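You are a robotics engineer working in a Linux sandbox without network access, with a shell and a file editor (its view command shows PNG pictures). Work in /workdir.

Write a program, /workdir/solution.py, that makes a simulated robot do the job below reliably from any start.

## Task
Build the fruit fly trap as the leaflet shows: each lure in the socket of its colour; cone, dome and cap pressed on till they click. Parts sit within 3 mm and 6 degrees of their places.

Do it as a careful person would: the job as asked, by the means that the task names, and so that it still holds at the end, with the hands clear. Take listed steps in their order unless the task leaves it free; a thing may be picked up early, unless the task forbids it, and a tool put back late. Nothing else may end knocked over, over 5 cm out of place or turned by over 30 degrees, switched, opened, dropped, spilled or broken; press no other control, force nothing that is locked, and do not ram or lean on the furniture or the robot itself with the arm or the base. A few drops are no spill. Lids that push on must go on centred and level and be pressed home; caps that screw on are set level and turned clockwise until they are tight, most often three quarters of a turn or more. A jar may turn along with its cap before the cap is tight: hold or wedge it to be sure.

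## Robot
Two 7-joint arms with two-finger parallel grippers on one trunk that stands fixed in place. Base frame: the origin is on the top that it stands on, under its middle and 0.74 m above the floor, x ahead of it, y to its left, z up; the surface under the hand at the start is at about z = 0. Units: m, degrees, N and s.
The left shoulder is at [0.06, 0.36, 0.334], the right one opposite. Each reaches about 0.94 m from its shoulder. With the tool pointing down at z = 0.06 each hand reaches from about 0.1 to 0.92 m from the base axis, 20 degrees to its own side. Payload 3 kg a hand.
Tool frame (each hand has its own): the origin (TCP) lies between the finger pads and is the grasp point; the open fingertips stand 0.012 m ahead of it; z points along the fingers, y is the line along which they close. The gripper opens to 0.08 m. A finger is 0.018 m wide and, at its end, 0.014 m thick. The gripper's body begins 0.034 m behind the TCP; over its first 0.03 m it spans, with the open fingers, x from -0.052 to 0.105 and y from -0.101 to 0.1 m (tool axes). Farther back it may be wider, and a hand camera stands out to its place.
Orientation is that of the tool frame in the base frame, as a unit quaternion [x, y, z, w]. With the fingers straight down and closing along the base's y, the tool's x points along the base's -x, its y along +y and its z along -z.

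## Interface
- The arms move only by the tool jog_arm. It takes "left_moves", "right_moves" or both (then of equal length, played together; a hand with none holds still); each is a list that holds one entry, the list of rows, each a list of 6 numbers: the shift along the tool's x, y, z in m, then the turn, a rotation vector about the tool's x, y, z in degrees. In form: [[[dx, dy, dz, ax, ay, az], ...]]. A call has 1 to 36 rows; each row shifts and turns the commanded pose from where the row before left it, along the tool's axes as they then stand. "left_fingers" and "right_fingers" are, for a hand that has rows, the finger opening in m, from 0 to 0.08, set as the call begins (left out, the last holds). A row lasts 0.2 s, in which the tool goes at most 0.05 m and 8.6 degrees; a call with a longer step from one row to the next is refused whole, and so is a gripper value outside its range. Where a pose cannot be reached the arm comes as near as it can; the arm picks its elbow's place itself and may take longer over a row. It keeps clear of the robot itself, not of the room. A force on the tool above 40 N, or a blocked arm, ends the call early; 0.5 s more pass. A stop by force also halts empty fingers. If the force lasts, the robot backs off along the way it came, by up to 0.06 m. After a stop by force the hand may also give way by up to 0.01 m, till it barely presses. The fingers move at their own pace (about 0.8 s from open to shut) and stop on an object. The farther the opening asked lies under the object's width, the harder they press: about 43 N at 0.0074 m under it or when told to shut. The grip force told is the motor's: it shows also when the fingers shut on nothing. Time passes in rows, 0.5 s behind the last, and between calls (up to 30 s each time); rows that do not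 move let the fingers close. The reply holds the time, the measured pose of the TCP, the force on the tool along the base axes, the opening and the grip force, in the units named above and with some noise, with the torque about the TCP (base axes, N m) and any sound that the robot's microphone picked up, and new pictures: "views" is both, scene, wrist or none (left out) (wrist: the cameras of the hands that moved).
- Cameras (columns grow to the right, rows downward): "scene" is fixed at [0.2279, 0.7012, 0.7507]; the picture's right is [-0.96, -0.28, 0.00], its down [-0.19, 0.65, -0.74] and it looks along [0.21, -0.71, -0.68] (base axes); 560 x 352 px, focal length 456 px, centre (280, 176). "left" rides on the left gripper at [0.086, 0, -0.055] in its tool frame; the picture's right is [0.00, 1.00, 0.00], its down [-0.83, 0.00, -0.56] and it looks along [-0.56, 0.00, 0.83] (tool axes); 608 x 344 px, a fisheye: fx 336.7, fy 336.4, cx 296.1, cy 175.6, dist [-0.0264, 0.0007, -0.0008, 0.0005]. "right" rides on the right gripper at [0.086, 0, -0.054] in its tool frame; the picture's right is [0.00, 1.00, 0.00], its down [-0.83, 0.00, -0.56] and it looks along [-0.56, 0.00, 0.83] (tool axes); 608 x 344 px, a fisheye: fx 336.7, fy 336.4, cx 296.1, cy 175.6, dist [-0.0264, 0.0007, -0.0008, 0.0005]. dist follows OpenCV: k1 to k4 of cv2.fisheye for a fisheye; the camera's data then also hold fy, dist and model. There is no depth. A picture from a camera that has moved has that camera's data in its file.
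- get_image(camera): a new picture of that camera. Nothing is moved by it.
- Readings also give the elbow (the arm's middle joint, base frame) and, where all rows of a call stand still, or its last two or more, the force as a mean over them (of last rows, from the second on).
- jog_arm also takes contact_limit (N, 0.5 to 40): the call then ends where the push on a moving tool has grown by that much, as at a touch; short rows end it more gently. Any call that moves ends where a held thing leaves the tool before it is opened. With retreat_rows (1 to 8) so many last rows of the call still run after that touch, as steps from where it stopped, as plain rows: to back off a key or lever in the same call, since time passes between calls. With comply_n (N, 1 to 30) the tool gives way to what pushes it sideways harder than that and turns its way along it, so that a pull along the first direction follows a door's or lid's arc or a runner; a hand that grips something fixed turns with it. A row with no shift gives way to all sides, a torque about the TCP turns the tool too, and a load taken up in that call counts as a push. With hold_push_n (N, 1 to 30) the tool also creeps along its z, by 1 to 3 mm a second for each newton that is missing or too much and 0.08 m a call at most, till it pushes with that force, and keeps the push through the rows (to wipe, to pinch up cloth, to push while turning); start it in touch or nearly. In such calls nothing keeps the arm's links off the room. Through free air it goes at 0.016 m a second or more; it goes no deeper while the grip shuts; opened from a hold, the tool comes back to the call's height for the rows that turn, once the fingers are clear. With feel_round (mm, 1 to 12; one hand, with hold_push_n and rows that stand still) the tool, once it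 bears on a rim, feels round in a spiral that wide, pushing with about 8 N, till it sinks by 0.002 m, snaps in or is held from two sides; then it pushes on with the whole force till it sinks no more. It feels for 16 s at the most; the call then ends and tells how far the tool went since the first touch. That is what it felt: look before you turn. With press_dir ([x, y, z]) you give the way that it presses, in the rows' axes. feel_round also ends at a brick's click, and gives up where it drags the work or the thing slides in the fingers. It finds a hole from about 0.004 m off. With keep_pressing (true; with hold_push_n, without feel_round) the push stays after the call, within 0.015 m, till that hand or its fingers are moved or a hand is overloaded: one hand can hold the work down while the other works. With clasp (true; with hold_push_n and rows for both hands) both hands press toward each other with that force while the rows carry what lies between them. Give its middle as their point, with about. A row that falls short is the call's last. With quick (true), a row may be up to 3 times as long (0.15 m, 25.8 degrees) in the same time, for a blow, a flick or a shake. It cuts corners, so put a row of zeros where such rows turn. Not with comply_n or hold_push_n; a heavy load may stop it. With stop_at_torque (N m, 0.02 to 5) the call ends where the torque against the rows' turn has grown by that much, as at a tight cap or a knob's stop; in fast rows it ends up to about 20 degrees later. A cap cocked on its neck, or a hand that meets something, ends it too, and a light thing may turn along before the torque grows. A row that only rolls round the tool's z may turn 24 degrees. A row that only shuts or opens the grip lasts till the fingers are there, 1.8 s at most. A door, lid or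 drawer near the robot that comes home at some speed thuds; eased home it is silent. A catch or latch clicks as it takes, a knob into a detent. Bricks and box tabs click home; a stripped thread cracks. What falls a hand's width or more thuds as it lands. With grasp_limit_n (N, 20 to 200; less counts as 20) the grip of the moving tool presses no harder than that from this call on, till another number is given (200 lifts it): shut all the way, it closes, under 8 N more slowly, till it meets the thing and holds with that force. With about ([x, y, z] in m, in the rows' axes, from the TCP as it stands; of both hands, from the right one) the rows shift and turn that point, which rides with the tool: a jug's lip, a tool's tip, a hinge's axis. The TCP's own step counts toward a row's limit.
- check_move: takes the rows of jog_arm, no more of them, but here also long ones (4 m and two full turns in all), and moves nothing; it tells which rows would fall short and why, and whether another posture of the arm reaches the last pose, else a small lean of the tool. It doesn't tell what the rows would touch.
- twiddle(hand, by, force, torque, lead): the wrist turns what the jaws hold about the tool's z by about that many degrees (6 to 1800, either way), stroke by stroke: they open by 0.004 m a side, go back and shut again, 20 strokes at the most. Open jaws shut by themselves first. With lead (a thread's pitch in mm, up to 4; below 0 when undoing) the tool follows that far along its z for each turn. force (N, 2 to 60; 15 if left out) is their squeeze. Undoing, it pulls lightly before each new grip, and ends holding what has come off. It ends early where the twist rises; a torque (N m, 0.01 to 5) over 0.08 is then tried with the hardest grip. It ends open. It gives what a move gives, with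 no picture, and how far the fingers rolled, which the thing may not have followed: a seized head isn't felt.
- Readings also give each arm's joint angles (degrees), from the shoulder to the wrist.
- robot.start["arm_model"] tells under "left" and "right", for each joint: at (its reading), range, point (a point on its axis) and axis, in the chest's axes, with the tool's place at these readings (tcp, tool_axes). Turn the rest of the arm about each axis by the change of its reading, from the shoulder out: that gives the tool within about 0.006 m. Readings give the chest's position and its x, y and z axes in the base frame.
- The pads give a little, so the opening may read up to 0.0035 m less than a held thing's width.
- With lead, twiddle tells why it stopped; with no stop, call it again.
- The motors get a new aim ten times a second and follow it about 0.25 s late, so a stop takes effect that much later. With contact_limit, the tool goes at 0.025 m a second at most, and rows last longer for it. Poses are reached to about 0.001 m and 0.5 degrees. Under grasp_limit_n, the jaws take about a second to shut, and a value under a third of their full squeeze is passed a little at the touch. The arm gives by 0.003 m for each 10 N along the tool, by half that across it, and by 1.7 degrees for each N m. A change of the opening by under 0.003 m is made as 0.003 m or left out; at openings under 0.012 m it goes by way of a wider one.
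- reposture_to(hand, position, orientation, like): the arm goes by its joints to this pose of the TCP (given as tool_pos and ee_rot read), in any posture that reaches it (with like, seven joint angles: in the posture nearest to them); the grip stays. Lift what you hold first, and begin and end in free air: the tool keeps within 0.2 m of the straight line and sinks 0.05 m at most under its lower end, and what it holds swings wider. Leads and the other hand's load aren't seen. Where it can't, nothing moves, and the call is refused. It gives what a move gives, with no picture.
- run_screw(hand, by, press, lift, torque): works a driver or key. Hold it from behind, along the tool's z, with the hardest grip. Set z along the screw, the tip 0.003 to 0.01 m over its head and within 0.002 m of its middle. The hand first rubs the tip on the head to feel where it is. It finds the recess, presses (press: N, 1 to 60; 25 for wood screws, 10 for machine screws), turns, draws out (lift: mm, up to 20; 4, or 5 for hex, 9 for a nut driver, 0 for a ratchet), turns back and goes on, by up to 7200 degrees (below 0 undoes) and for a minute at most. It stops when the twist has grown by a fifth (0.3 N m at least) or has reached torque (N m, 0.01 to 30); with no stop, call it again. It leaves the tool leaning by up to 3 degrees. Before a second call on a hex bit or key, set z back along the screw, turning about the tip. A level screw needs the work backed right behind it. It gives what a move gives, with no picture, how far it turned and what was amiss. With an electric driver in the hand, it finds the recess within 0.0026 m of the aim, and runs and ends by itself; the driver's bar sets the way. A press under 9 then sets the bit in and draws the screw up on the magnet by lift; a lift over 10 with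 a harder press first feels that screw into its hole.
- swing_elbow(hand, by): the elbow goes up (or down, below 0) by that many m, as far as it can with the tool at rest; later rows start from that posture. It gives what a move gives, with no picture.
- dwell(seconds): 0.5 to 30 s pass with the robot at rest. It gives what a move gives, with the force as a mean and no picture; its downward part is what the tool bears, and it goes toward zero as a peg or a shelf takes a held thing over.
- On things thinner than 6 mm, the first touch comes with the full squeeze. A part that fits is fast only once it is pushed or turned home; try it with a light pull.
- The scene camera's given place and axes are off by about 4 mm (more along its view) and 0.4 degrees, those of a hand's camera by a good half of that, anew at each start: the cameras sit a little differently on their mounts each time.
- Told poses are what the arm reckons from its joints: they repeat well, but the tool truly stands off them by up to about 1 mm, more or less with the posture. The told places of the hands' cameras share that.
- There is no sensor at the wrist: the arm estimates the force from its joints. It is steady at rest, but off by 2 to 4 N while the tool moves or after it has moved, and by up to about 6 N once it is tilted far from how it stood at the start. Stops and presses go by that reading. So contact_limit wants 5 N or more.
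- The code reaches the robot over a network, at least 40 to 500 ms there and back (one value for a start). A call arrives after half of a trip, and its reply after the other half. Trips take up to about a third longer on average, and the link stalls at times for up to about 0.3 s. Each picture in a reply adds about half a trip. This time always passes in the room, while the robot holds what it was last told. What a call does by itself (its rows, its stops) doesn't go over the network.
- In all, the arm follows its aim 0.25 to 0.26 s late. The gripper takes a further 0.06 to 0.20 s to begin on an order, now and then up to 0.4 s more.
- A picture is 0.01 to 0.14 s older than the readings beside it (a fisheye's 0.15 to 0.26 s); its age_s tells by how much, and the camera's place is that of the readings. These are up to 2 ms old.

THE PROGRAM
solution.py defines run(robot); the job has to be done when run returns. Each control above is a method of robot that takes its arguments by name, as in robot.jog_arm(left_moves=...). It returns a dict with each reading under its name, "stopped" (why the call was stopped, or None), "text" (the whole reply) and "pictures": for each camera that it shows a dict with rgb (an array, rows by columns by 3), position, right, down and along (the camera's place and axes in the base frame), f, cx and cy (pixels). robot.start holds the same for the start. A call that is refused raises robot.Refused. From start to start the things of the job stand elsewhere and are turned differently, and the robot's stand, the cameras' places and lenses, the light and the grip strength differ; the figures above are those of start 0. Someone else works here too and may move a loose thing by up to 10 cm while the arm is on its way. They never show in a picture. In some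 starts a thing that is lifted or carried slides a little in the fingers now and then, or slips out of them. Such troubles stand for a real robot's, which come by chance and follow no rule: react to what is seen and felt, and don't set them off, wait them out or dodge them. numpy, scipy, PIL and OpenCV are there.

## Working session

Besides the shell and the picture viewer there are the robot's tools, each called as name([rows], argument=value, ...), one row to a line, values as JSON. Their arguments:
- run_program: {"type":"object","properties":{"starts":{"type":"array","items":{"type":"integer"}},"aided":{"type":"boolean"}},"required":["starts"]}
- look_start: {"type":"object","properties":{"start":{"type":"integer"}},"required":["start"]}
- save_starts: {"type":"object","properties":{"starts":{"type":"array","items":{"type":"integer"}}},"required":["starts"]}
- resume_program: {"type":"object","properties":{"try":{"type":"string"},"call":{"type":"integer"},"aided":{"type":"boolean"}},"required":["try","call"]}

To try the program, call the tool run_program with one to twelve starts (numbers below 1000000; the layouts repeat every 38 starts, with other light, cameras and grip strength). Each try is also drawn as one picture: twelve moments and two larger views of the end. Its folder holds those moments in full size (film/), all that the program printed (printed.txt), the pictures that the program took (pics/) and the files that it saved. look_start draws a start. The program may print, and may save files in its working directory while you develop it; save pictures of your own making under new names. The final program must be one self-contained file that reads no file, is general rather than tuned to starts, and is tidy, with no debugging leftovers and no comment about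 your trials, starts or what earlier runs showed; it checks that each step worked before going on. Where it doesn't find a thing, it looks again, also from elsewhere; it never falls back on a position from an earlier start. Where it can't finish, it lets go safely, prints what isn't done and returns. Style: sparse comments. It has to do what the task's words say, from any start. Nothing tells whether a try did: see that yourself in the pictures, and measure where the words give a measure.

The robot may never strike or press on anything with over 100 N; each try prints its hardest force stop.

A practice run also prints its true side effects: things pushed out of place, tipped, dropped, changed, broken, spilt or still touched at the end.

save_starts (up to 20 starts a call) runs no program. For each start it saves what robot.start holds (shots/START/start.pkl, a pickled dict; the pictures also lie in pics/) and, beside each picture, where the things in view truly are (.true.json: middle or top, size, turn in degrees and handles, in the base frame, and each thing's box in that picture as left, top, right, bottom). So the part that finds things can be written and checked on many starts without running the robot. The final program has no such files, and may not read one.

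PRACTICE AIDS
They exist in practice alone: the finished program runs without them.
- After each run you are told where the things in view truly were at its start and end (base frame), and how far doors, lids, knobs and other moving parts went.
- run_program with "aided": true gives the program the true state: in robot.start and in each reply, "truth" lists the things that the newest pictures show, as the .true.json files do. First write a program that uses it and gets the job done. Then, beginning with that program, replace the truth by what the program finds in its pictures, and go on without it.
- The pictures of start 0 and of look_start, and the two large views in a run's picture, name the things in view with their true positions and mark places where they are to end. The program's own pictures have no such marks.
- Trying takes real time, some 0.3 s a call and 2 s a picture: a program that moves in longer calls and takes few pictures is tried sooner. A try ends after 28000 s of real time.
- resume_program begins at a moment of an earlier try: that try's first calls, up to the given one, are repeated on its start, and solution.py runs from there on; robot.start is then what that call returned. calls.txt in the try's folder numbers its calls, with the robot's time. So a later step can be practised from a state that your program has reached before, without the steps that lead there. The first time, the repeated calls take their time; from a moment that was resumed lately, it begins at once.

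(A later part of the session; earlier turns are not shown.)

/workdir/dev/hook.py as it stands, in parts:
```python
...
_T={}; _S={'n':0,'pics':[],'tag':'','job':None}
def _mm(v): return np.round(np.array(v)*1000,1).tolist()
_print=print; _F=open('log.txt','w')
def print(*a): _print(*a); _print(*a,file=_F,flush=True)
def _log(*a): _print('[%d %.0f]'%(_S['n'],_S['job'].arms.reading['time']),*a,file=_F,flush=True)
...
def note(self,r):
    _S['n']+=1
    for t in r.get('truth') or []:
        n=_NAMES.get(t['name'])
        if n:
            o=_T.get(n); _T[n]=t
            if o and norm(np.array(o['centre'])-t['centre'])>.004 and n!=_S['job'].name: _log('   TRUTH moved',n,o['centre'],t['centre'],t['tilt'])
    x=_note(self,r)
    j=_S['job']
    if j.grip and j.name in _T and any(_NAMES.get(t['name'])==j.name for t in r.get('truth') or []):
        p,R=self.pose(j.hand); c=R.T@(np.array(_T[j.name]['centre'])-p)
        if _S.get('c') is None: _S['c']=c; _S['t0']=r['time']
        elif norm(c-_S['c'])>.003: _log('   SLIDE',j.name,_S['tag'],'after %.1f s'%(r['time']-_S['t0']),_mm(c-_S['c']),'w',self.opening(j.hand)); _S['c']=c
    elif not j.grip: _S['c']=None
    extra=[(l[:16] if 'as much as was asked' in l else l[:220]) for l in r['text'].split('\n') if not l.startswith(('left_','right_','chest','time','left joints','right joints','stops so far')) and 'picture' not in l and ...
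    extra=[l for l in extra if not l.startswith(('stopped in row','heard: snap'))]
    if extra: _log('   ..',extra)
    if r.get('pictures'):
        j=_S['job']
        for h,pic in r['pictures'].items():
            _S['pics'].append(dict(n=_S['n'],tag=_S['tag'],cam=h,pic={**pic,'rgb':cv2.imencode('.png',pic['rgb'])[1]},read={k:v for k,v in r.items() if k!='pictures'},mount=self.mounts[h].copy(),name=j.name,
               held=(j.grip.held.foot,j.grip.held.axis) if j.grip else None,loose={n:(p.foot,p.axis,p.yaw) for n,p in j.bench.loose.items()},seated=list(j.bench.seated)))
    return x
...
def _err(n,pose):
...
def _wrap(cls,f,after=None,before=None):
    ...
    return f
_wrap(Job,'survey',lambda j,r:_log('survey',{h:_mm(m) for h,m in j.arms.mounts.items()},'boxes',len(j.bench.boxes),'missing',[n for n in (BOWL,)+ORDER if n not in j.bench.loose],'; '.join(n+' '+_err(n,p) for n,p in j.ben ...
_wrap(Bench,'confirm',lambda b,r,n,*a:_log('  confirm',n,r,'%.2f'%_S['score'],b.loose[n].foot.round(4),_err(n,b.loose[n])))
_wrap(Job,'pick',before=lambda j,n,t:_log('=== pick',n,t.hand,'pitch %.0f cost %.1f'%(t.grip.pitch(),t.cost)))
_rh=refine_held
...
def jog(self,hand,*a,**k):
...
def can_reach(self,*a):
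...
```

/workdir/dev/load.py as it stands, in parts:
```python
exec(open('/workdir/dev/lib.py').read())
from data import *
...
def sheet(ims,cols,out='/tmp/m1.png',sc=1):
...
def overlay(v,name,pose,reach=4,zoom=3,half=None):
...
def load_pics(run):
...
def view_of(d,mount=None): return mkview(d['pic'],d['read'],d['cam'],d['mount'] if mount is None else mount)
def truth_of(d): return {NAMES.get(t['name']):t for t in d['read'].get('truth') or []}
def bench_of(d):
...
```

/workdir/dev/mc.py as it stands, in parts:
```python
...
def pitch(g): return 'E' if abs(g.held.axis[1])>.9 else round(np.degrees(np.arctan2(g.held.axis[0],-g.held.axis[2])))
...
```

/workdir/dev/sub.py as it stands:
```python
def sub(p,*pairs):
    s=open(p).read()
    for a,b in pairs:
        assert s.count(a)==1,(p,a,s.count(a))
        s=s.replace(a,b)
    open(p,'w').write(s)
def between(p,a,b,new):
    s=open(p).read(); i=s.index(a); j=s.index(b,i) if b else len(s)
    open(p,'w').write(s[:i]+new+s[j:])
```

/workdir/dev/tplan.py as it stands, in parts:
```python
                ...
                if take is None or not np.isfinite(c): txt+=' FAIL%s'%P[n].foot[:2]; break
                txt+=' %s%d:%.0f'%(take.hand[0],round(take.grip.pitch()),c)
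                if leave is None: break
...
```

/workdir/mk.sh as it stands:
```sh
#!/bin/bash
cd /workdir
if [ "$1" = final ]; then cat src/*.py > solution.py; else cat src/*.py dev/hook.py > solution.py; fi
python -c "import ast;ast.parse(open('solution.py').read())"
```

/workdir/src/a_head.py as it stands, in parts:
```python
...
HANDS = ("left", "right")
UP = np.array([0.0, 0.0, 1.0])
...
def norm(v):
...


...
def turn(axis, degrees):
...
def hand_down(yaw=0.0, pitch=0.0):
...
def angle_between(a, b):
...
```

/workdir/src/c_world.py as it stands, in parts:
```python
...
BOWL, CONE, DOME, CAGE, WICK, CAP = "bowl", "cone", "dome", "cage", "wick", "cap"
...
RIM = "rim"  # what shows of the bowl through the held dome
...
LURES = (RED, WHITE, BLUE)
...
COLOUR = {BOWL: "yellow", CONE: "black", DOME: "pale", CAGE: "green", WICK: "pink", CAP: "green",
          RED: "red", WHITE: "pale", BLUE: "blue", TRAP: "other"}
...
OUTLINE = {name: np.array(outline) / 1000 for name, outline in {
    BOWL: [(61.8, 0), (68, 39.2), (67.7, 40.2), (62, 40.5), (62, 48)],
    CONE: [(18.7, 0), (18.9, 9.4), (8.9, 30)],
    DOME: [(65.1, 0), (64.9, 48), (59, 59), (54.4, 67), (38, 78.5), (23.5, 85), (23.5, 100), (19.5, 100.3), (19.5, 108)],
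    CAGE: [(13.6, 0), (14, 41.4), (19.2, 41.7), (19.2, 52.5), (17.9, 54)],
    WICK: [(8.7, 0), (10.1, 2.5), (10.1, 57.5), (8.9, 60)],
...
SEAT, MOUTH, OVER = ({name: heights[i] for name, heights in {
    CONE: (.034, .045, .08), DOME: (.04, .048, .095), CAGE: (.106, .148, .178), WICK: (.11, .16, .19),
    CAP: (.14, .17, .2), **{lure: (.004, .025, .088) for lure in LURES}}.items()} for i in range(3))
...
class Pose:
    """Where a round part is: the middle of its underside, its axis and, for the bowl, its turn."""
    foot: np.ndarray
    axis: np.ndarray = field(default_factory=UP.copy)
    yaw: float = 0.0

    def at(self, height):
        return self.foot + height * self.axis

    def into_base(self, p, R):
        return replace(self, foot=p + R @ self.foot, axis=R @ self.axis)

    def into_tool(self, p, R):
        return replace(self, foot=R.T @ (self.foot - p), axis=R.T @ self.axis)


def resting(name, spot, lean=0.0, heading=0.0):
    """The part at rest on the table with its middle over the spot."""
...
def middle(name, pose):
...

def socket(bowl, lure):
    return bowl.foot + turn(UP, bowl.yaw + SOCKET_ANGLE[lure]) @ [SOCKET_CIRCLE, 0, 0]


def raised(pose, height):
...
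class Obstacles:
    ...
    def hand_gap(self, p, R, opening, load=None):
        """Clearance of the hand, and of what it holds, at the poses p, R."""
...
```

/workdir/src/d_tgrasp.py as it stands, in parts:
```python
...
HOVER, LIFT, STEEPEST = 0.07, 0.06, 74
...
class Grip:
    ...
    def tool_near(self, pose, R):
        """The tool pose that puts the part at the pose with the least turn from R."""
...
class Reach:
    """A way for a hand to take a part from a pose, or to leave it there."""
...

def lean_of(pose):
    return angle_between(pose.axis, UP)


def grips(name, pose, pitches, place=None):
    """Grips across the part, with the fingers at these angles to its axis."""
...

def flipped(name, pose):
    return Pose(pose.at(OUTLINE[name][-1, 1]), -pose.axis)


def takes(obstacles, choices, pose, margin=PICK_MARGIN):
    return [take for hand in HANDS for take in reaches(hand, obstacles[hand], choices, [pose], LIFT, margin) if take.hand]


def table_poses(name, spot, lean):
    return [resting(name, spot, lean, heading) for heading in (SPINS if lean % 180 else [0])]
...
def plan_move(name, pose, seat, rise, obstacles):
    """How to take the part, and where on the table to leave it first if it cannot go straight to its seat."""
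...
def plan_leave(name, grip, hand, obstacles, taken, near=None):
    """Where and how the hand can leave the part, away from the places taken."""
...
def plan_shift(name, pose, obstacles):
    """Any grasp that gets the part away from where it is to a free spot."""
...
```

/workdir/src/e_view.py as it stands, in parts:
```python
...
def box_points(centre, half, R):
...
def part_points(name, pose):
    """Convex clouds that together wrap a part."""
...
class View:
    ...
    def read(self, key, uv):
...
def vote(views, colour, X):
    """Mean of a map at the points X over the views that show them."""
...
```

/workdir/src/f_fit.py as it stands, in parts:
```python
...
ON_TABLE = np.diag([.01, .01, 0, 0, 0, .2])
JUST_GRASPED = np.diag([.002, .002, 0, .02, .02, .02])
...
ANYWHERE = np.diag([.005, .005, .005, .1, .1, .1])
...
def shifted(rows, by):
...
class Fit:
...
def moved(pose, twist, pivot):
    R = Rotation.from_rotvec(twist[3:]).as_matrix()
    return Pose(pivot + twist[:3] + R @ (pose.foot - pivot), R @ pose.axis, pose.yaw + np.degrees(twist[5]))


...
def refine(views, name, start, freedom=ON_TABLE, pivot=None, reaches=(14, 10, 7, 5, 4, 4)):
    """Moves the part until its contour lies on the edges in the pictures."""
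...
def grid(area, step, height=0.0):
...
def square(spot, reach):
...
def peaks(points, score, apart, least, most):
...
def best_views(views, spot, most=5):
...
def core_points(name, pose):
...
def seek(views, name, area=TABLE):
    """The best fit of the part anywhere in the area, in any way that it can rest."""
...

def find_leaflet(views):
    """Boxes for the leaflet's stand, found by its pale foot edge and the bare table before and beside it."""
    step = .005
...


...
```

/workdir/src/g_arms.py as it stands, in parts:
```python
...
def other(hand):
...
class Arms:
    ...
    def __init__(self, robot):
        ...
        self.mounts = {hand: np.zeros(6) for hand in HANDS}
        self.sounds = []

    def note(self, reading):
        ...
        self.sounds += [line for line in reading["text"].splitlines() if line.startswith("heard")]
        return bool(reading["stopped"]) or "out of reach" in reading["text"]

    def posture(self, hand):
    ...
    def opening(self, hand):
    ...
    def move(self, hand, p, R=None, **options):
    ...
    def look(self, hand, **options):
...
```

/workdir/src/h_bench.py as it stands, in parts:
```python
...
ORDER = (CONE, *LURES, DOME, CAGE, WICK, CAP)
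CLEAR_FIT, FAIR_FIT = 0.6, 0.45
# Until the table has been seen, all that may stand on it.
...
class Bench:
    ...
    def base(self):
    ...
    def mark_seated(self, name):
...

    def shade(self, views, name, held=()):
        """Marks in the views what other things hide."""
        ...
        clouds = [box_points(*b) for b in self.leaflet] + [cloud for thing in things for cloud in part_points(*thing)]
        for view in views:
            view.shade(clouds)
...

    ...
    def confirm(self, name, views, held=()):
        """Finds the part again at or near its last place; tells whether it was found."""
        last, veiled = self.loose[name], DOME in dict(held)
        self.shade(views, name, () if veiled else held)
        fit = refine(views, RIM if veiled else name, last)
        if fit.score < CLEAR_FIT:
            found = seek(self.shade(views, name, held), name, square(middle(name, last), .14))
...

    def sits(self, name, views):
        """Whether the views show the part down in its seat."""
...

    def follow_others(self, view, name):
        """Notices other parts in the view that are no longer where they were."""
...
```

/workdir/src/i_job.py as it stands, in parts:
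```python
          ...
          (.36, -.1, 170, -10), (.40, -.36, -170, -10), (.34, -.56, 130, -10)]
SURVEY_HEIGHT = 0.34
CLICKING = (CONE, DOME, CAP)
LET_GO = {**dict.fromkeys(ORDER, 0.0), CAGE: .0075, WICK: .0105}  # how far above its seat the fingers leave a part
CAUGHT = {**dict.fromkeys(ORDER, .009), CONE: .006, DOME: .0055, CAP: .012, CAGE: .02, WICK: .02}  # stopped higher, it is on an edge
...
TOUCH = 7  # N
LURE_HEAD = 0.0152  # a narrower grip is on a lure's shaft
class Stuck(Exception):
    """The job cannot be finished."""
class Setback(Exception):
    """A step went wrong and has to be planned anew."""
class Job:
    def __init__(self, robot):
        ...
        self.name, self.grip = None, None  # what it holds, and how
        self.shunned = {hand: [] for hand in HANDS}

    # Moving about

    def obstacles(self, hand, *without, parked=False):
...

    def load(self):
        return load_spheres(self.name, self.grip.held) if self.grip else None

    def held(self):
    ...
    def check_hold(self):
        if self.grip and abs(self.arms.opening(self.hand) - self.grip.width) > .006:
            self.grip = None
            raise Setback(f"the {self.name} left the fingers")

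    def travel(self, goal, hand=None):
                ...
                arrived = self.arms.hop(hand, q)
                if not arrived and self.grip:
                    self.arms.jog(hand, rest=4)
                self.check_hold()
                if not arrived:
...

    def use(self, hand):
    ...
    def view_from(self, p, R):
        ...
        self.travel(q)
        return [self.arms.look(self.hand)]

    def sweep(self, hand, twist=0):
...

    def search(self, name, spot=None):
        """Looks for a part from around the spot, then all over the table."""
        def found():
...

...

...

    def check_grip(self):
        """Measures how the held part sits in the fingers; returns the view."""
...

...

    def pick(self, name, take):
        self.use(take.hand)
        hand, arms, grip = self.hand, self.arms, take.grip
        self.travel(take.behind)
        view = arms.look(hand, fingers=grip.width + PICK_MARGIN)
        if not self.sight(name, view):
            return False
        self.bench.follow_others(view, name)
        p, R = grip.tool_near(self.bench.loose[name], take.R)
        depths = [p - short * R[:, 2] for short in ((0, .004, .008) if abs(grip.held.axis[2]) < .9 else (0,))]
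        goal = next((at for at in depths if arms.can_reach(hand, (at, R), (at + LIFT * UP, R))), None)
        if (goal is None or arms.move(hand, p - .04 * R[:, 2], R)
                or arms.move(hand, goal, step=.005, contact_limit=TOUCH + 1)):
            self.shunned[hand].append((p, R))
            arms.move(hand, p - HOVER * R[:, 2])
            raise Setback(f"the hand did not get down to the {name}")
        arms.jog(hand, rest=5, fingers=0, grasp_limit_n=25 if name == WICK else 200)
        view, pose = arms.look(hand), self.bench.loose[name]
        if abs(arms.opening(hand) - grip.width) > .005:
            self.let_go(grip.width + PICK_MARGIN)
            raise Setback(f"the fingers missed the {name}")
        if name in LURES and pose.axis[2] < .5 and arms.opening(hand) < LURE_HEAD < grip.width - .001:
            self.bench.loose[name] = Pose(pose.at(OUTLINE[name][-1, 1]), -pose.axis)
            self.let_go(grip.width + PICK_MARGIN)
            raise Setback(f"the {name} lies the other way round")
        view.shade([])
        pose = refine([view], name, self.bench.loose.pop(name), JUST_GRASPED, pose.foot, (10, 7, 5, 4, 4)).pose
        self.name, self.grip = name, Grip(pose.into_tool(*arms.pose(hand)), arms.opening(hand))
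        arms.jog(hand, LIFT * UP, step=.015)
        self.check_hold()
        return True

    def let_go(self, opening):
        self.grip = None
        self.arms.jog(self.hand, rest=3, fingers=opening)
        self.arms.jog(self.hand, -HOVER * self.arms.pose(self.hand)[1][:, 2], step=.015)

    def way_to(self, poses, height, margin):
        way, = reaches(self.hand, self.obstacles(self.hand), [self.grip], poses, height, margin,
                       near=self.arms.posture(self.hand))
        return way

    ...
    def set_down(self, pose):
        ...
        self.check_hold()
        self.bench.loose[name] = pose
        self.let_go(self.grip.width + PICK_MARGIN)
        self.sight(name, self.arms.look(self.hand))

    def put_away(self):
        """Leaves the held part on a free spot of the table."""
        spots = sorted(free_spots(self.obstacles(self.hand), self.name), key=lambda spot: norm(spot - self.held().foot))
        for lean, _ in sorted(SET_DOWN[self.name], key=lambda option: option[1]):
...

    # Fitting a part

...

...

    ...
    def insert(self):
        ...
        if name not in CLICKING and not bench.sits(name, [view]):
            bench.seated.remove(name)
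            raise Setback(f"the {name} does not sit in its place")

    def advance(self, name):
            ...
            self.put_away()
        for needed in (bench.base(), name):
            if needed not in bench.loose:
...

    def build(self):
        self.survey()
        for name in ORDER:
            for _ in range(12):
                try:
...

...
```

```bash
cd /workdir; grep -h "missing" runs/0[12]*/log.txt | grep -v "missing \[\]" | cut -c1-250; grep -h "\.\. \[" runs/0[12]*/log.txt | sed 's/^\[[0-9 ]*\]//' | cut -c1-200 | sort | uniq -c | sort -rn | head -20; sed -n 84,92p runs/020_start18/calls.txt | cut -c1-300; ls runs/020_start18
```

```text
     11     .. ['heard: snap']
      8     .. ['stopped in row 4']
      6     .. ['stopped in row 1']
      3     .. ['stopped in row 9']
      3     .. ['stopped in row 7']
      3     .. ['stopped in row 5']
      3     .. ['stopped in row 2']
      2     .. ['heard: thud', 'stopped (left hand): the held thing left the tool; the commanded pose is now the measured one']
      1     .. ['the right tool went since the first touch: [0.0018, -0.0053, -0.0047]']
      1     .. ['the right tool went since the first touch: [0.0004, -0.0013, -0.0364]', 'stopped in row 2 (right hand): it sank and bears again, or is held from two sides; the commanded pose is now the measu
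      1     .. ['the right tool went since the first touch: [0.0002, -0.0013, -0.0201]', 'stopped in row 2 (right hand): it sank and bears again, or is held from two sides; the commanded pose is now the measu
      1     .. ['the right tool went since the first touch: [-0.0048, 0.0025, -0.0001]']
      1     .. ['the right tool went since the first touch: [-0.0028, -0.0048, -0.0002]']
      1     .. ['the right tool went since the first touch: [-0.0024, -0.0047, -0.0002]']
      1     .. ['the right tool went since the first touch: [-0.0009, -0.0024, -0.0201]', 'stopped in row 2 (right hand): it sank and bears again, or is held from two sides; the commanded pose is now the meas
      1     .. ['the right tool went since the first touch: [-0.0007, -0.0005, -0.0175]', 'stopped in row 2 (right hand): it sank and bears again, or is held from two sides; the commanded pose is now the meas
      1     .. ['the right tool went since the first touch: [-0.0003, -0.0015, -0.017]', 'stopped in row 2 (right hand): it sank and bears again, or is held from two sides; the commanded pose is now the measu
      1     .. ['the left tool went since the first touch: [0.0003, -0.0003, -0.038]', 'stopped in row 2 (left hand): it sank and bears again, or is held from two sides; the commanded pose is now the measured
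      1     .. ['the left tool went since the first touch: [-0.0051, -0.001, -0.0003]']
      1     .. ['the left tool went since the first touch: [-0.0048, 0.0018, -0.0001]']
84 147.0 s jog_arm
85 149.1 s jog_arm
86 151.1 s jog_arm
87 152.0 s jog_arm
88 153.7 s jog_arm
89 156.0 s reposture_to
90 156.9 s jog_arm
91 158.3 s reposture_to
92 161.5 s reposture_to
calls.txt
film
film.png
log.txt
pics
pics.pkl
printed.txt
solution.py
```

```bash
cd /workdir; cat > /tmp/e2.py <<'EOF'
import sys; sys.path.insert(0,'/workdir/dev')
from sub import *
between('src/f_fit.py','def find_leaflet','def find_leaflet','''def seek_propped(views, name, area):
    """The best fit of a part that rests on something else, at any height and lean."""
    radius, height = OUTLINE[name].max(0)
    step = max(.005, radius / 5)
    points = np.stack([grid(area, step, z) for z in np.arange(radius, .16 + height / 2, step)])
    blobs = gaussian_filter(vote(views, COLOUR[name], points), .7 * radius / step)
    offsets = np.linspace(-1, 1, 7) * (height / 5 + .004)
    shifts = np.stack(np.meshgrid(offsets, offsets, offsets), -1).reshape(-1, 3)
    axes = [turn(UP, 137.5 * i) @ [np.sqrt(1 - z * z), 0, z] for i, z in enumerate(np.linspace(1, -1, 90))]
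    best = Fit(resting(name, (0, 0)), 0.0)
    for spot in peaks(points, blobs, radius + height / 2, max(.15, blobs.max() * .7), 2):
        near, guesses = best_views(views, spot), []
        for axis in axes if near else []:
            pose = Pose(spot - axis * height / 2, axis)
            cover = vote(near, COLOUR[name], core_points(name, pose) + shifts[:, None]).mean(1)
            pose.foot += shifts[cover > cover.max() - .02].mean(0)
            guesses.append((cover.max() + .03 * axis[2], pose))
        fits = [refine(near, name, pose, ANYWHERE, reaches=(20, 12, 7))
                for _, pose in sorted(guesses, key=lambda guess: -guess[0])[:12]]
        for fit in sorted(fits, key=lambda f: -f.score)[:3]:
            for pose in (fit.pose, flipped(name, fit.pose)):
                best = max(best, refine(near, name, pose, ANYWHERE), key=lambda f: f.score)
    return best


''')
sub('src/d_tgrasp.py',('''def flipped(name, pose):
    return Pose(pose.at(OUTLINE[name][-1, 1]), -pose.axis)


''',''),('''def lean_of(pose):
    return angle_between(pose.axis, UP)


''',''))
sub('src/c_world.py',('''def socket(bowl''','''def flipped(name, pose):
    return Pose(pose.at(OUTLINE[name][-1, 1]), -pose.axis)


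def lean_of(pose):
    return angle_between(pose.axis, UP)


def socket(bowl'''))
sub('src/g_arms.py',("        self.sounds = []\n","        self.sounds, self.dropped = [], False\n"),
("        return bool(reading","        self.dropped |= \"left the tool\" in reading[\"text\"]\n        return bool(reading"))
sub('src/h_bench.py',('''    def sits(self, name, views):''','''    def locate(self, name, views):
        """Finds a lost part on the table, in its seat or caught on the trap; tells whether it was found."""
        fit = seek(self.shade(views, name), name)
        if fit.score < CLEAR_FIT and name in ORDER and self.base() in self.loose:
            near = best_views(views, self.seat(name).foot)
            if len(near) > 2:
                self.confirm(self.base(), near)
                if name not in CLICKING and self.sits(name, near):
                    self.mark_seated(name)
                    return True
                for view in near:
                    view.shade([])
                fit = seek_propped(near, name, square(self.loose[self.base()].foot, .12))
        if fit.score > CLEAR_FIT:
            self.loose[name] = fit.pose
        return fit.score > CLEAR_FIT

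    def sits(self, name, views):'''),
("CLEAR_FIT, FAIR_FIT","CLICKING = (CONE, DOME, CAP)\nCLEAR_FIT, FAIR_FIT"))
sub('src/i_job.py',("CLICKING = (CONE, DOME, CAP)\n",""),
("SURVEY_HEIGHT = 0.34","SURVEY_HEIGHT, SEARCH_HEIGHT = 0.34, 0.26"),
("        self.shunned = {hand: [] for hand in HANDS}\n","""        self.shunned = {hand: [] for hand in HANDS}
        self.last_seen, self.shifted = {}, []
"""),
("""        if self.grip and abs(self.arms.opening(self.hand) - self.grip.width) > .006:
            self.grip = None
""","""        if self.grip and (self.arms.dropped or abs(self.arms.opening(self.hand) - self.grip.width) > .006):
            self.grip, self.last_seen[self.name] = None, self.held().foot
"""),
("""                if not arrived and self.grip:
                    self.arms.jog(hand, rest=4)
""",""),
("""        return [self.arms.look(self.hand)]""","""        return [self.arms.look(self.hand, fingers=.08)]"""),
)
between('src/i_job.py','    def search(','    def check_grip','''    def outlook(self, spot):
        """Yields views of the spot from all sides, then of the whole table."""
        if spot is not None:
            for hand in (self.hand, other(self.hand)):
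                self.use(hand)
                across = self.arms.pose(hand)[1][:, 1]
                for twist in (0, 60, 120, -60, -120, 180):
                    R = hand_down(np.degrees(np.arctan2(-across[0], across[1])) + twist)
                    p = np.array([*spot[:2], SEARCH_HEIGHT]) + .08 * R[:, 0]
                    p[0] = np.clip(p[0], .2, .5)
                    yield self.view_from(p, R)
        for twist in (0, 45, -45):
            for hand in (self.hand, other(self.hand)):
                yield self.sweep(hand, twist)

    def search(self, name, spot=None):
        p, R = self.arms.pose(self.hand)
        if p[2] < .2 and self.obstacles(self.hand).hand_gap(p[None] + LIFT * UP, R[None], .03)[0] > .005:
            self.arms.jog(self.hand, LIFT * UP)
        views = []
        for more in self.outlook(spot):
            views += more
            if more and len(views) > 1 and self.bench.locate(name, views):
                return
        raise Stuck(f"the {name} is nowhere to be seen")

    def sight(self, name, view):
        """Updates a part's place from the view, or searches for it; tells whether it was where it should be."""
        last, holding = self.bench.loose[name], bool(self.grip)
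        if self.bench.confirm(name, [view], [(self.name, self.held())] if holding else []):
            pose = self.bench.loose[name]
            return norm(pose.foot - last.foot) < .008 and angle_between(pose.axis, last.axis) < 10
        if holding:
            self.put_away()
        self.search(name, last.foot)
        if holding:
            raise Setback(f"the {name} was not to be seen")
        return False

''')
between('src/i_job.py','    def pick(','    def way_to','''    def pick(self, name, take):
        """Grasps and lifts the part; tells whether it was still where the plan has it."""
        self.use(take.hand)
        hand, arms, bench, grip = self.hand, self.arms, self.bench, take.grip
        bench.loose[name] = take.pose
        self.travel(take.behind)
        view = arms.look(hand, fingers=take.opening)
        if not self.sight(name, view):
            return False
        bench.follow_others(view, name)
        pose = bench.loose[name]
        p, R = grip.tool_near(pose, take.R)
        depths = [p - short * R[:, 2] for short in ((0, .004, .008) if abs(grip.held.axis[2]) < .9 else (0,))]
        goal = next((at for at in depths if arms.can_reach(hand, (at, R), (at + LIFT * UP, R))), None)
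        if goal is not None and not arms.move(hand, p - .04 * R[:, 2], R):
            if arms.move(hand, goal, step=.005, contact_limit=TOUCH + 1):
                arms.jog(hand, .0015 * UP)
        if goal is None or norm(arms.pose(hand)[0] - goal) > .004:
            self.shunned[hand].append((p, R))
            arms.move(hand, p - HOVER * R[:, 2])
            raise Setback(f"the hand did not get down to the {name}")
        arms.jog(hand, rest=5, fingers=0, grasp_limit_n=25 if name == WICK else 200)
        view = arms.look(hand)
        if abs(arms.opening(hand) - grip.width) > .005:
            self.shunned[hand].append((p, R))
            self.let_go(take.opening)
            raise Setback(f"the fingers missed the {name}")
        if name in LURES and arms.opening(hand) < LURE_HEAD < grip.width - .001 < .02:
            bench.loose[name] = flipped(name, pose)
            self.let_go(take.opening)
            raise Setback(f"the {name} is the other way round")
        view.shade([])
        pose = refine([view], name, bench.loose.pop(name), JUST_GRASPED, pose.foot, (10, 7, 5, 4, 4)).pose
        self.name, self.grip, arms.dropped = name, Grip(pose.into_tool(*arms.pose(hand)), arms.opening(hand)), False
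        arms.jog(hand, LIFT * UP, step=.015)
        self.check_hold()
        return True

    def let_go(self, opening):
        self.grip = None
        self.arms.jog(self.hand, rest=3, fingers=opening)
        self.arms.jog(self.hand, -HOVER * self.arms.pose(self.hand)[1][:, 2], step=.015)

''')
sub('src/i_job.py',("        self.bench.loose[name] = pose\n        self.let_go","        self.bench.loose[name] = pose if lean_of(pose) > 50 else resting(name, middle(name, pose))\n        self.let_go"))
between('src/i_job.py','        spots = sorted(free_spots','    # Fitting a part','''        way = plan_leave(self.name, self.grip, self.hand, self.obstacles(self.hand), [spot for _, spot in self.shifted],
                         self.arms.posture(self.hand))
        if way.hand is None:
            raise Stuck(f"there is no room to set the {self.name} down")
        self.set_down(way.pose)

    def make_room(self, name):
        """Shifts a part that cannot be fitted from where it is, or else a neighbour that is in the way."""
        loose, before = self.bench.loose, [part for part, _ in self.shifted]
        apart = {part: norm(middle(part, loose[part]) - middle(name, loose[name])) for part in loose if part in ORDER}
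        for part in sorted(apart, key=lambda part: apart[part] + before.count(part)):
            take = plan_shift(part, loose[part], self.surroundings(part)) if apart[part] < .16 else Reach()
            if take.hand:
                self.shifted.append((part, middle(part, loose[part])))
                return self.pick(part, take) and self.put_away()
        raise Stuck(f"no hand can get at the {name}")

''')
between('src/i_job.py','        for needed in (bench.base()','    def build','''        for part in (bench.base(), *ORDER):
            if part not in bench.loose and part not in bench.seated:
                return self.search(part, self.last_seen.get(part))
        seat = raised(bench.seat(name), LET_GO[name] + .004)
        cost, take, leave = plan_move(name, bench.loose[name], seat, OVER[name] - SEAT[name], self.surroundings(name))
        if not np.isfinite(cost):
            self.make_room(name)
        elif self.pick(name, take):
            self.set_down(leave.pose) if leave else self.insert()

''')
sub('src/i_job.py',("for _ in range(12):","for _ in range(30):"),
("            bench.seated.remove(name)\n","            bench.seated.remove(name)\n            self.last_seen[name] = bench.seat(name).foot\n"),
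("    def load(self):","""    def surroundings(self, name):
        return {hand: self.obstacles(hand, name, parked=True) for hand in HANDS}

    def load(self):"""))
sub('dev/hook.py',("'pitch %.0f cost %.1f'%(t.grip.pitch(),t.cost)","'pitch %s cost %.1f'%(_pitch(t.grip),t.cost),'lean %.0f'%lean_of(t.pose),'at',middle(n,t.pose).round(3)"),
("def _mm(v)","def _pitch(g): return 'E' if abs(g.held.axis[1])>.9 else round(np.degrees(np.arctan2(g.held.axis[0],-g.held.axis[2])))\ndef _mm(v)"),
("if not l.startswith(('stopped in row','heard: snap'))]","if not l.startswith(('stopped in row','heard: snap')) or 'left the' in l]"),
("_wrap(Job,'survey'","""_sp=seek_propped
def seek_propped(v,n,*a,**k):
    f=_sp(v,n,*a,**k); _log('   propped',n,len(v),'%.2f'%f.score,f.pose.foot.round(3),f.pose.axis.round(2),_err(n,f.pose)); return f
_wrap(Job,'survey'"""))
sub('dev/tplan.py',("round(take.grip.pitch())","round(np.degrees(np.arctan2(take.grip.held.axis[0],-take.grip.held.axis[2])))"))
EOF
python /tmp/e2.py && ./mk.sh && cat > dev/t15.py <<'EOF'
exec(open('/workdir/dev/load.py').read())
import time
run=sys.argv[1]; name=sys.argv[2]; a,b=map(int,sys.argv[3:5])
D=[d for d in load_pics(run) if a<=d['n']<=b]
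print([(d['n'],d['tag']) for d in D])
V=[view_of(d) for d in D]; B=bench_of(D[-1]); print(B.seated,list(B.loose))
T={}
for d in D: T.update(truth_of(d))
print(T.get(name))
near=best_views(V,B.seat(name).foot); print(len(near))
print('sits',B.sits(name,near))
for v in near: v.shade([])
t=time.time(); f=seek_propped(near,name,square(B.loose[B.base()].foot,.12)); print(f,lean_of(f.pose),middle(name,f.pose),time.time()-t)
sheet([overlay(v,name,f.pose) for v in near],5)
EOF
grep -n "search\|Trying" runs/017_start10/log.txt runs/020_start12/log.txt | head -20
```

```text
runs/017_start10/log.txt:42:[149 285] search bowl
runs/017_start10/log.txt:48:Trying again: the dome left the fingers.
runs/017_start10/log.txt:49:[161 316] search dome
runs/017_start10/log.txt:53:Trying again: the dome left the fingers.
runs/017_start10/log.txt:54:[175 343] search dome
runs/017_start10/log.txt:70:[217 440] search bowl
runs/017_start10/log.txt:76:[225 464] search bowl
runs/017_start10/log.txt:82:Trying again: the dome left the fingers.
runs/017_start10/log.txt:83:[235 494] search dome
runs/020_start12/log.txt:6:Trying again: the fingers missed the cone.
runs/020_start12/log.txt:26:Trying again: the red lure does not sit in its place.
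runs/020_start12/log.txt:27:[91 163] search red lure
```

```bash
cd /workdir; export OMP_NUM_THREADS=1 OPENBLAS_NUM_THREADS=1; python dev/t15.py 017_start10 dome 236 275; cp /tmp/m1.png /tmp/m2.png; python dev/t15.py 020_start12 "red lure" 92 110; python -c "
import cv2,numpy as np
cv2.imwrite('/tmp/m1.png',np.vstack([cv2.imread('/tmp/m2.png'),cv2.imread('/tmp/m1.png')]))"; head -30 runs/020_start12/log.txt | cut -c1-200
```

```text
[(237, 'search'), (239, 'search'), (241, 'search'), (243, 'search'), (245, 'search'), (247, 'search'), (249, 'search'), (251, 'search'), (253, 'search'), (255, 'search'), (257, 'search'), (260, 'search'), (262, 'search'), (264, 'search'), (266, 'search'), (268, 'search'), (270, 'search'), (272, 'search'), (274, 'search')]
['cone', 'red lure', 'white lure', 'blue lure'] ['bowl', 'cap', 'cage', 'wick']
{'name': 'clear dome', 'centre': [0.312, 0.133, 0.081], 'size': [0.134, 0.134, 0.108], 'yaw': -141.0, 'tilt': 32, 'foot_top_z': [-0.014, 0.176]}
5
sits True
Fit(pose=Pose(foot=array([0.30561599, 0.10110218, 0.0351244 ]), axis=array([0.12088984, 0.59128853, 0.79734781]), yaw=np.float64(2.5064916748340007)), score=np.float64(0.5715312690429256)) 37.12242225161657 [0.31214404 0.13303176 0.07818118] 2.529999017715454
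[(94, 'search'), (96, 'search'), (99, 'search'), (102, 'search'), (104, 'search'), (106, 'search'), (108, 'search'), (110, 'search')]
['cone'] ['bowl', 'dome', 'cap', 'cage', 'wick', 'blue lure', 'white lure']
{'name': 'red lure', 'centre': [0.241, 0.115, 0.036], 'size': [0.017, 0.017, 0.064], 'yaw': 149.0, 'tilt': 0, 'foot_top_z': [0.004, 0.068]}
2
sits True
Fit(pose=Pose(foot=array([0.23707086, 0.11867464, 0.00391329]), axis=array([ 0.06395838, -0.05367254,  0.9965082 ]), yaw=np.float64(-0.03188245818144177)), score=np.float64(0.7659054941508435)) 4.789487226015042 [0.23911753 0.11695712 0.03580155] 1.0493690967559814
[32 60] survey {'left': [0.7, -0.8, 6.6, -0.7, 2.9, 3.3], 'right': [1.5, -2.3, 2.2, -2.4, 2.3, -1.8]} boxes 12 missing [] 
[32 60] === pick cone right pitch 0 cost 0.2
[35 77]   confirm cone True 0.81 [0.3939 0.0313 0.    ] err [0.9, 0.3, 0.0] tilt 0/0.0
[37 77]    TRUTH moved cone [0.393, 0.031, 0.015] [0.443, 0.071, 0.015] 0
[38 79]    TRUTH moved cone [0.443, 0.071, 0.015] [0.449, 0.076, 0.015] 0
Trying again: the fingers missed the cone.
[42 88] === pick cone right pitch 0 cost 0.2
[44 90]    seek cone 1 0.59 [0.449 0.076 0.   ] [0. 0. 1.] err [0.3, -0.2, 0.0] tilt 0/0.0
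[44 90]   confirm cone True 0.31 [0.4493 0.0758 0.    ] err [0.3, -0.2, 0.0] tilt 0/0.0
[44 90] === pick cone right pitch 0 cost 0.2
[46 93]   confirm cone True 0.85 [0.4499 0.0772 0.    ] err [0.9, 1.2, 0.0] tilt 0/0.0
[55 105]   held w 36.3 err [1.3, 0.5, 0.5] tilt 0/0.1 | seen 0.69 d [-0.2, 0.3, 0.0] 0.2 err [1.1, 0.8, 0.5] tilt 0/0.2
[55 105]   confirm bowl True 0.78 [0.2642 0.081  0.    ] err [1.2, -0.0, 0.0] tilt 0/0.0 yaw -0.5
[61 113]      probe True 21.7[0.5,0.8] F2 16.5[-0.5,-0.5] F2 14.4[0.8,0.0] F1 1.2[-0.0,0.5] F4!
[67 120]      press True 1.1[0.1,0.7] F3 1.0[0.3,0.9] F9 1.3[0.3,1.5] F11 1.2[0.2,1.4] F15 0.1[-0.2,0.8] F17 0.1[0.1,1.0] F6
[70 124]   confirm bowl True 0.84 [0.264  0.0814 0.    ] err [1.0, 0.4, 0.0] tilt 0/0.0 yaw -0.4
[70 124]   done cone [([0.263, 0.081, 0.049], 0, [0.034, 0.064]), ([0.263, 0.081, 0.024], 0, [0.0, 0.048])]
[70 124] === pick red lure right pitch 36 cost 2.3
[73 134]   confirm red lure True 0.85 [0.2281 0.4258 0.    ] err [0.1, 1.8, 0.0] tilt 0/0.0
[81 147]   held w 17.2 err [0.3, 1.4, -0.3] tilt 1/0.3 | seen 0.59 d [-0.1, 0.4, 0.0] 0.3 err [0.3, 1.6, -0.3] tilt 1/0.5
[81 147]   confirm bowl True 0.86 [0.2631 0.083  0.    ] err [0.1, 2.0, 0.0] tilt 0/0.0 yaw -0.3
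[87 157]      probe True 30.0[0.2,-0.0] F2 26.9[0.1,-0.0] F2 24.2[0.2,0.2] F2 -0.2[-0.4,0.2] F2
[88 159]      press True -0.1[-0.4,0.2] F2
[91 163]   confirm bowl True 0.88 [0.2629 0.0829 0.    ] err [-0.1, 1.9, 0.0] tilt 0/0.0 yaw 0.1
[91 163]   NOT SITTING red lure 0.74
Trying again: the red lure does not sit in its place.
[91 163] search red lure
[96 173]    seek red lure 2 0.00 [0. 0. 0.] [0. 0. 1.] err [-241.0, -115.0, -4.0] tilt 0/0.0
[99 182]    seek red lure 3 0.00 [0. 0. 0.] [0. 0. 1.] err [-241.0, -115.0, -4.0] tilt 0/0.0
[102 186]    seek red lure 4 0.00 [0. 0. 0.] [0. 0. 1.] err [-241.0, -115.0, -4.0] tilt 0/0.0
```

View /tmp/m1.png

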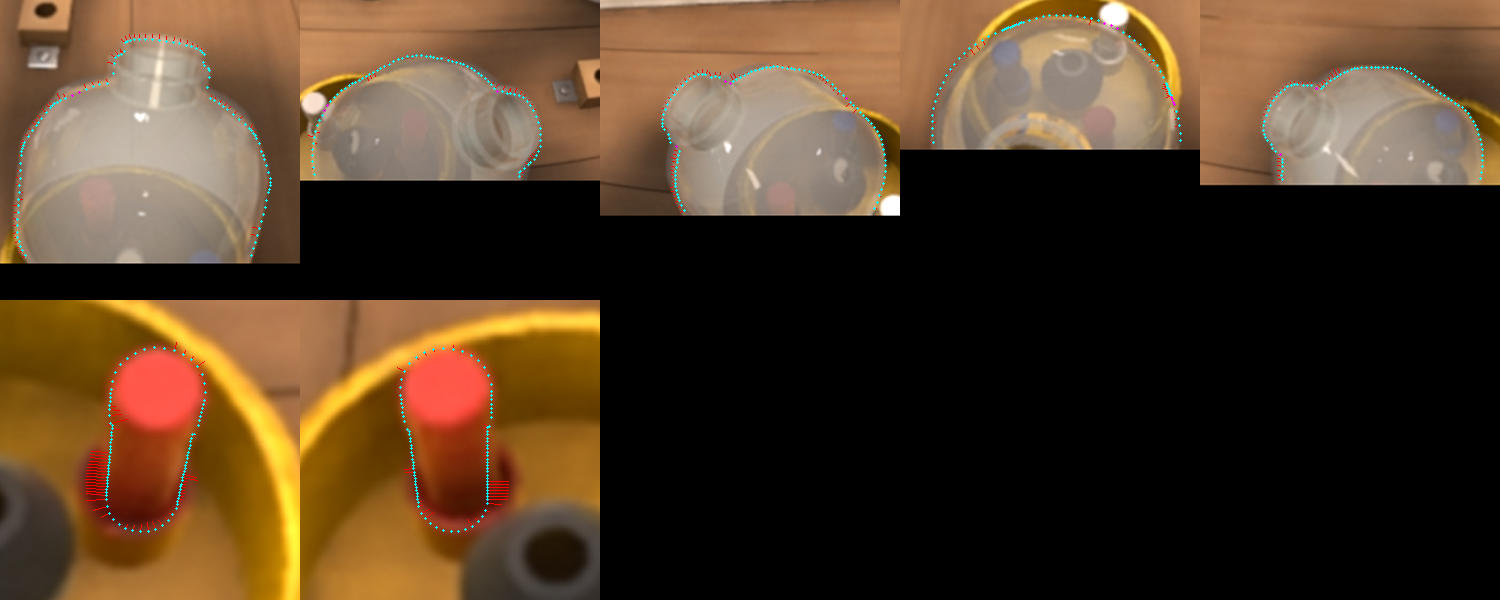

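```bash
cd /workdir; cat > /tmp/e3.py <<'EOF'
import sys; sys.path.insert(0,'/workdir/dev')
from sub import *
sub('src/c_world.py',("    yaw: float = 0.0\n","    yaw: float = 0.0\n    propped: bool = False  # it rests on something other than the table\n"),
("    return Pose(pose.at(OUTLINE[name][-1, 1]), -pose.axis)","    return replace(pose, foot=pose.at(OUTLINE[name][-1, 1]), axis=-pose.axis)"))
sub('src/f_fit.py',("    return Pose(pivot + twist[:3] + R @ (pose.foot - pivot), R @ pose.axis, pose.yaw + np.degrees(twist[5]))",
"    return Pose(pivot + twist[:3] + R @ (pose.foot - pivot), R @ pose.axis, pose.yaw + np.degrees(twist[5]), pose.propped)"),
("pose = Pose(spot - axis * height / 2, axis)","pose = Pose(spot - axis * height / 2, axis, propped=True)"))
between('src/h_bench.py','        self.shade(views, name, () if veiled','        if fit.score < CLEAR_FIT:','''        self.shade(views, name, () if veiled else held, last.propped)
        fit = refine(views, RIM if veiled else name, last, ANYWHERE if last.propped else ON_TABLE)
''')
between('src/h_bench.py','    def shade(','        for view in views:','''    def shade(self, views, name, held=(), bare=False):
        """Marks in the views what other things hide."""
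        things = [] if bare else [*self.things(name).items(), *held]
        clouds = [box_points(*b) for b in self.leaflet] + [cloud for thing in things for cloud in part_points(*thing)]
''')
between('src/h_bench.py','        if fit.score < CLEAR_FIT and name in ORDER','    def sits','''        if fit.score > CLEAR_FIT:
            self.loose[name] = fit.pose
        elif name in ORDER and self.base() in self.loose:
            near = best_views(views, self.seat(name).foot)
            if len(near) > 2:
                self.confirm(self.base(), near)
                if name not in CLICKING and self.sits(name, near):
                    self.mark_seated(name)
                    return True
                fit = seek_propped(self.shade(near, name, bare=True), name, square(self.loose[self.base()].foot, .12))
                if fit.score > PROPPED_FIT:
                    self.loose[name] = fit.pose
        return name in self.loose

''')
sub('src/h_bench.py',("CLEAR_FIT, FAIR_FIT = 0.6, 0.45","CLEAR_FIT, PROPPED_FIT, FAIR_FIT = 0.6, 0.53, 0.45"),
("""        if fit.score > CLEAR_FIT:
            self.loose[name] = fit.pose
        elif""","""        found = fit.score > CLEAR_FIT
        if not found and"""),
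("""                if fit.score > PROPPED_FIT:
                    self.loose[name] = fit.pose
        return name in self.loose
""","""                found = fit.score > PROPPED_FIT
        if found:
            self.loose[name] = fit.pose
        return found
"""))
EOF
python /tmp/e3.py && ./mk.sh && sed -n 1,90p src/h_bench.py
```

```text
# ---------------------------------------------------------------- what is on the table

ORDER = (CONE, *LURES, DOME, CAGE, WICK, CAP)
CLICKING = (CONE, DOME, CAP)
CLEAR_FIT, PROPPED_FIT, FAIR_FIT = 0.6, 0.53, 0.45
# Until the table has been seen, all that may stand on it.
UNSEEN = [box([.62, 0, .13], [.22, .8, .14]), box([.4, 0, .06], [.5, .8, .06])]


class Bench:
    """Where the parts are, kept up to date from the pictures."""

    def __init__(self):
        self.loose, self.seated, self.boxes, self.leaflet = {}, [], UNSEEN, []

    def base(self):
        return TRAP if DOME in self.seated else BOWL

    def seat(self, name):
        return seat_of(name, self.loose[self.base()])

    def mark_seated(self, name):
        self.loose.pop(name, None)
        self.seated.append(name)
        if name == DOME:
            self.loose[TRAP] = self.loose.pop(BOWL)

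    def things(self, *without):
        showing = [name for name in self.seated if DOME not in self.seated or SEAT[name] > SEAT[DOME]]
        things = {**self.loose, **{name: self.seat(name) for name in showing}}
        return {name: pose for name, pose in things.items() if name not in without}

    def shade(self, views, name, held=(), bare=False):
        """Marks in the views what other things hide."""
        things = [] if bare else [*self.things(name).items(), *held]
        clouds = [box_points(*b) for b in self.leaflet] + [cloud for thing in things for cloud in part_points(*thing)]
        for view in views:
            view.shade(clouds)
        return views

    def nearest(self, views, name):
        return self.shade(best_views(views, middle(name, self.loose[name]), 8), name)

    def survey(self, views):
        """Finds all that stands on the table, and how the cameras sit."""
        self.leaflet = find_leaflet(views)
        for names, rounds in (((BOWL, DOME, CAP, CAGE, WICK, RED, BLUE), 4), ((CONE, WHITE), 2)):
            for name in names:
                fit = seek(self.shade(views, name), name)
                if fit.score > .3:
                    self.loose[name] = fit.pose
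            calibrate(views, self.loose, self.nearest, rounds)
        self.boxes = self.leaflet + find_racks(self.shade(views, None), self.loose)
        for name in list(self.loose):
            if refine(self.nearest(views, name), name, self.loose[name], reaches=(4,)).score < FAIR_FIT:
                del self.loose[name]

    def confirm(self, name, views, held=()):
        """Finds the part again at or near its last place; tells whether it was found."""
        last, veiled = self.loose[name], DOME in dict(held)
        self.shade(views, name, () if veiled else held, last.propped)
        fit = refine(views, RIM if veiled else name, last, ANYWHERE if last.propped else ON_TABLE)
        if fit.score < CLEAR_FIT:
            found = seek(self.shade(views, name, held), name, square(middle(name, last), .14))
            if found.score > fit.score + .1:
                fit = found
        if fit.score < FAIR_FIT:
            return False
        self.loose[name] = fit.pose
        return True

    def locate(self, name, views):
        """Finds a lost part on the table, in its seat or caught on the trap; tells whether it was found."""
        fit = seek(self.shade(views, name), name)
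        found = fit.score > CLEAR_FIT
        if not found and name in ORDER and self.base() in self.loose:
            near = best_views(views, self.seat(name).foot)
            if len(near) > 2:
                self.confirm(self.base(), near)
                if name not in CLICKING and self.sits(name, near):
                    self.mark_seated(name)
                    return True
                fit = seek_propped(self.shade(near, name, bare=True), name, square(self.loose[self.base()].foot, .12))
                found = fit.score > PROPPED_FIT
        if found:
            self.loose[name] = fit.pose
        return found

    def sits(self, name, views):
        """Whether the views show the part down in its seat."""
```

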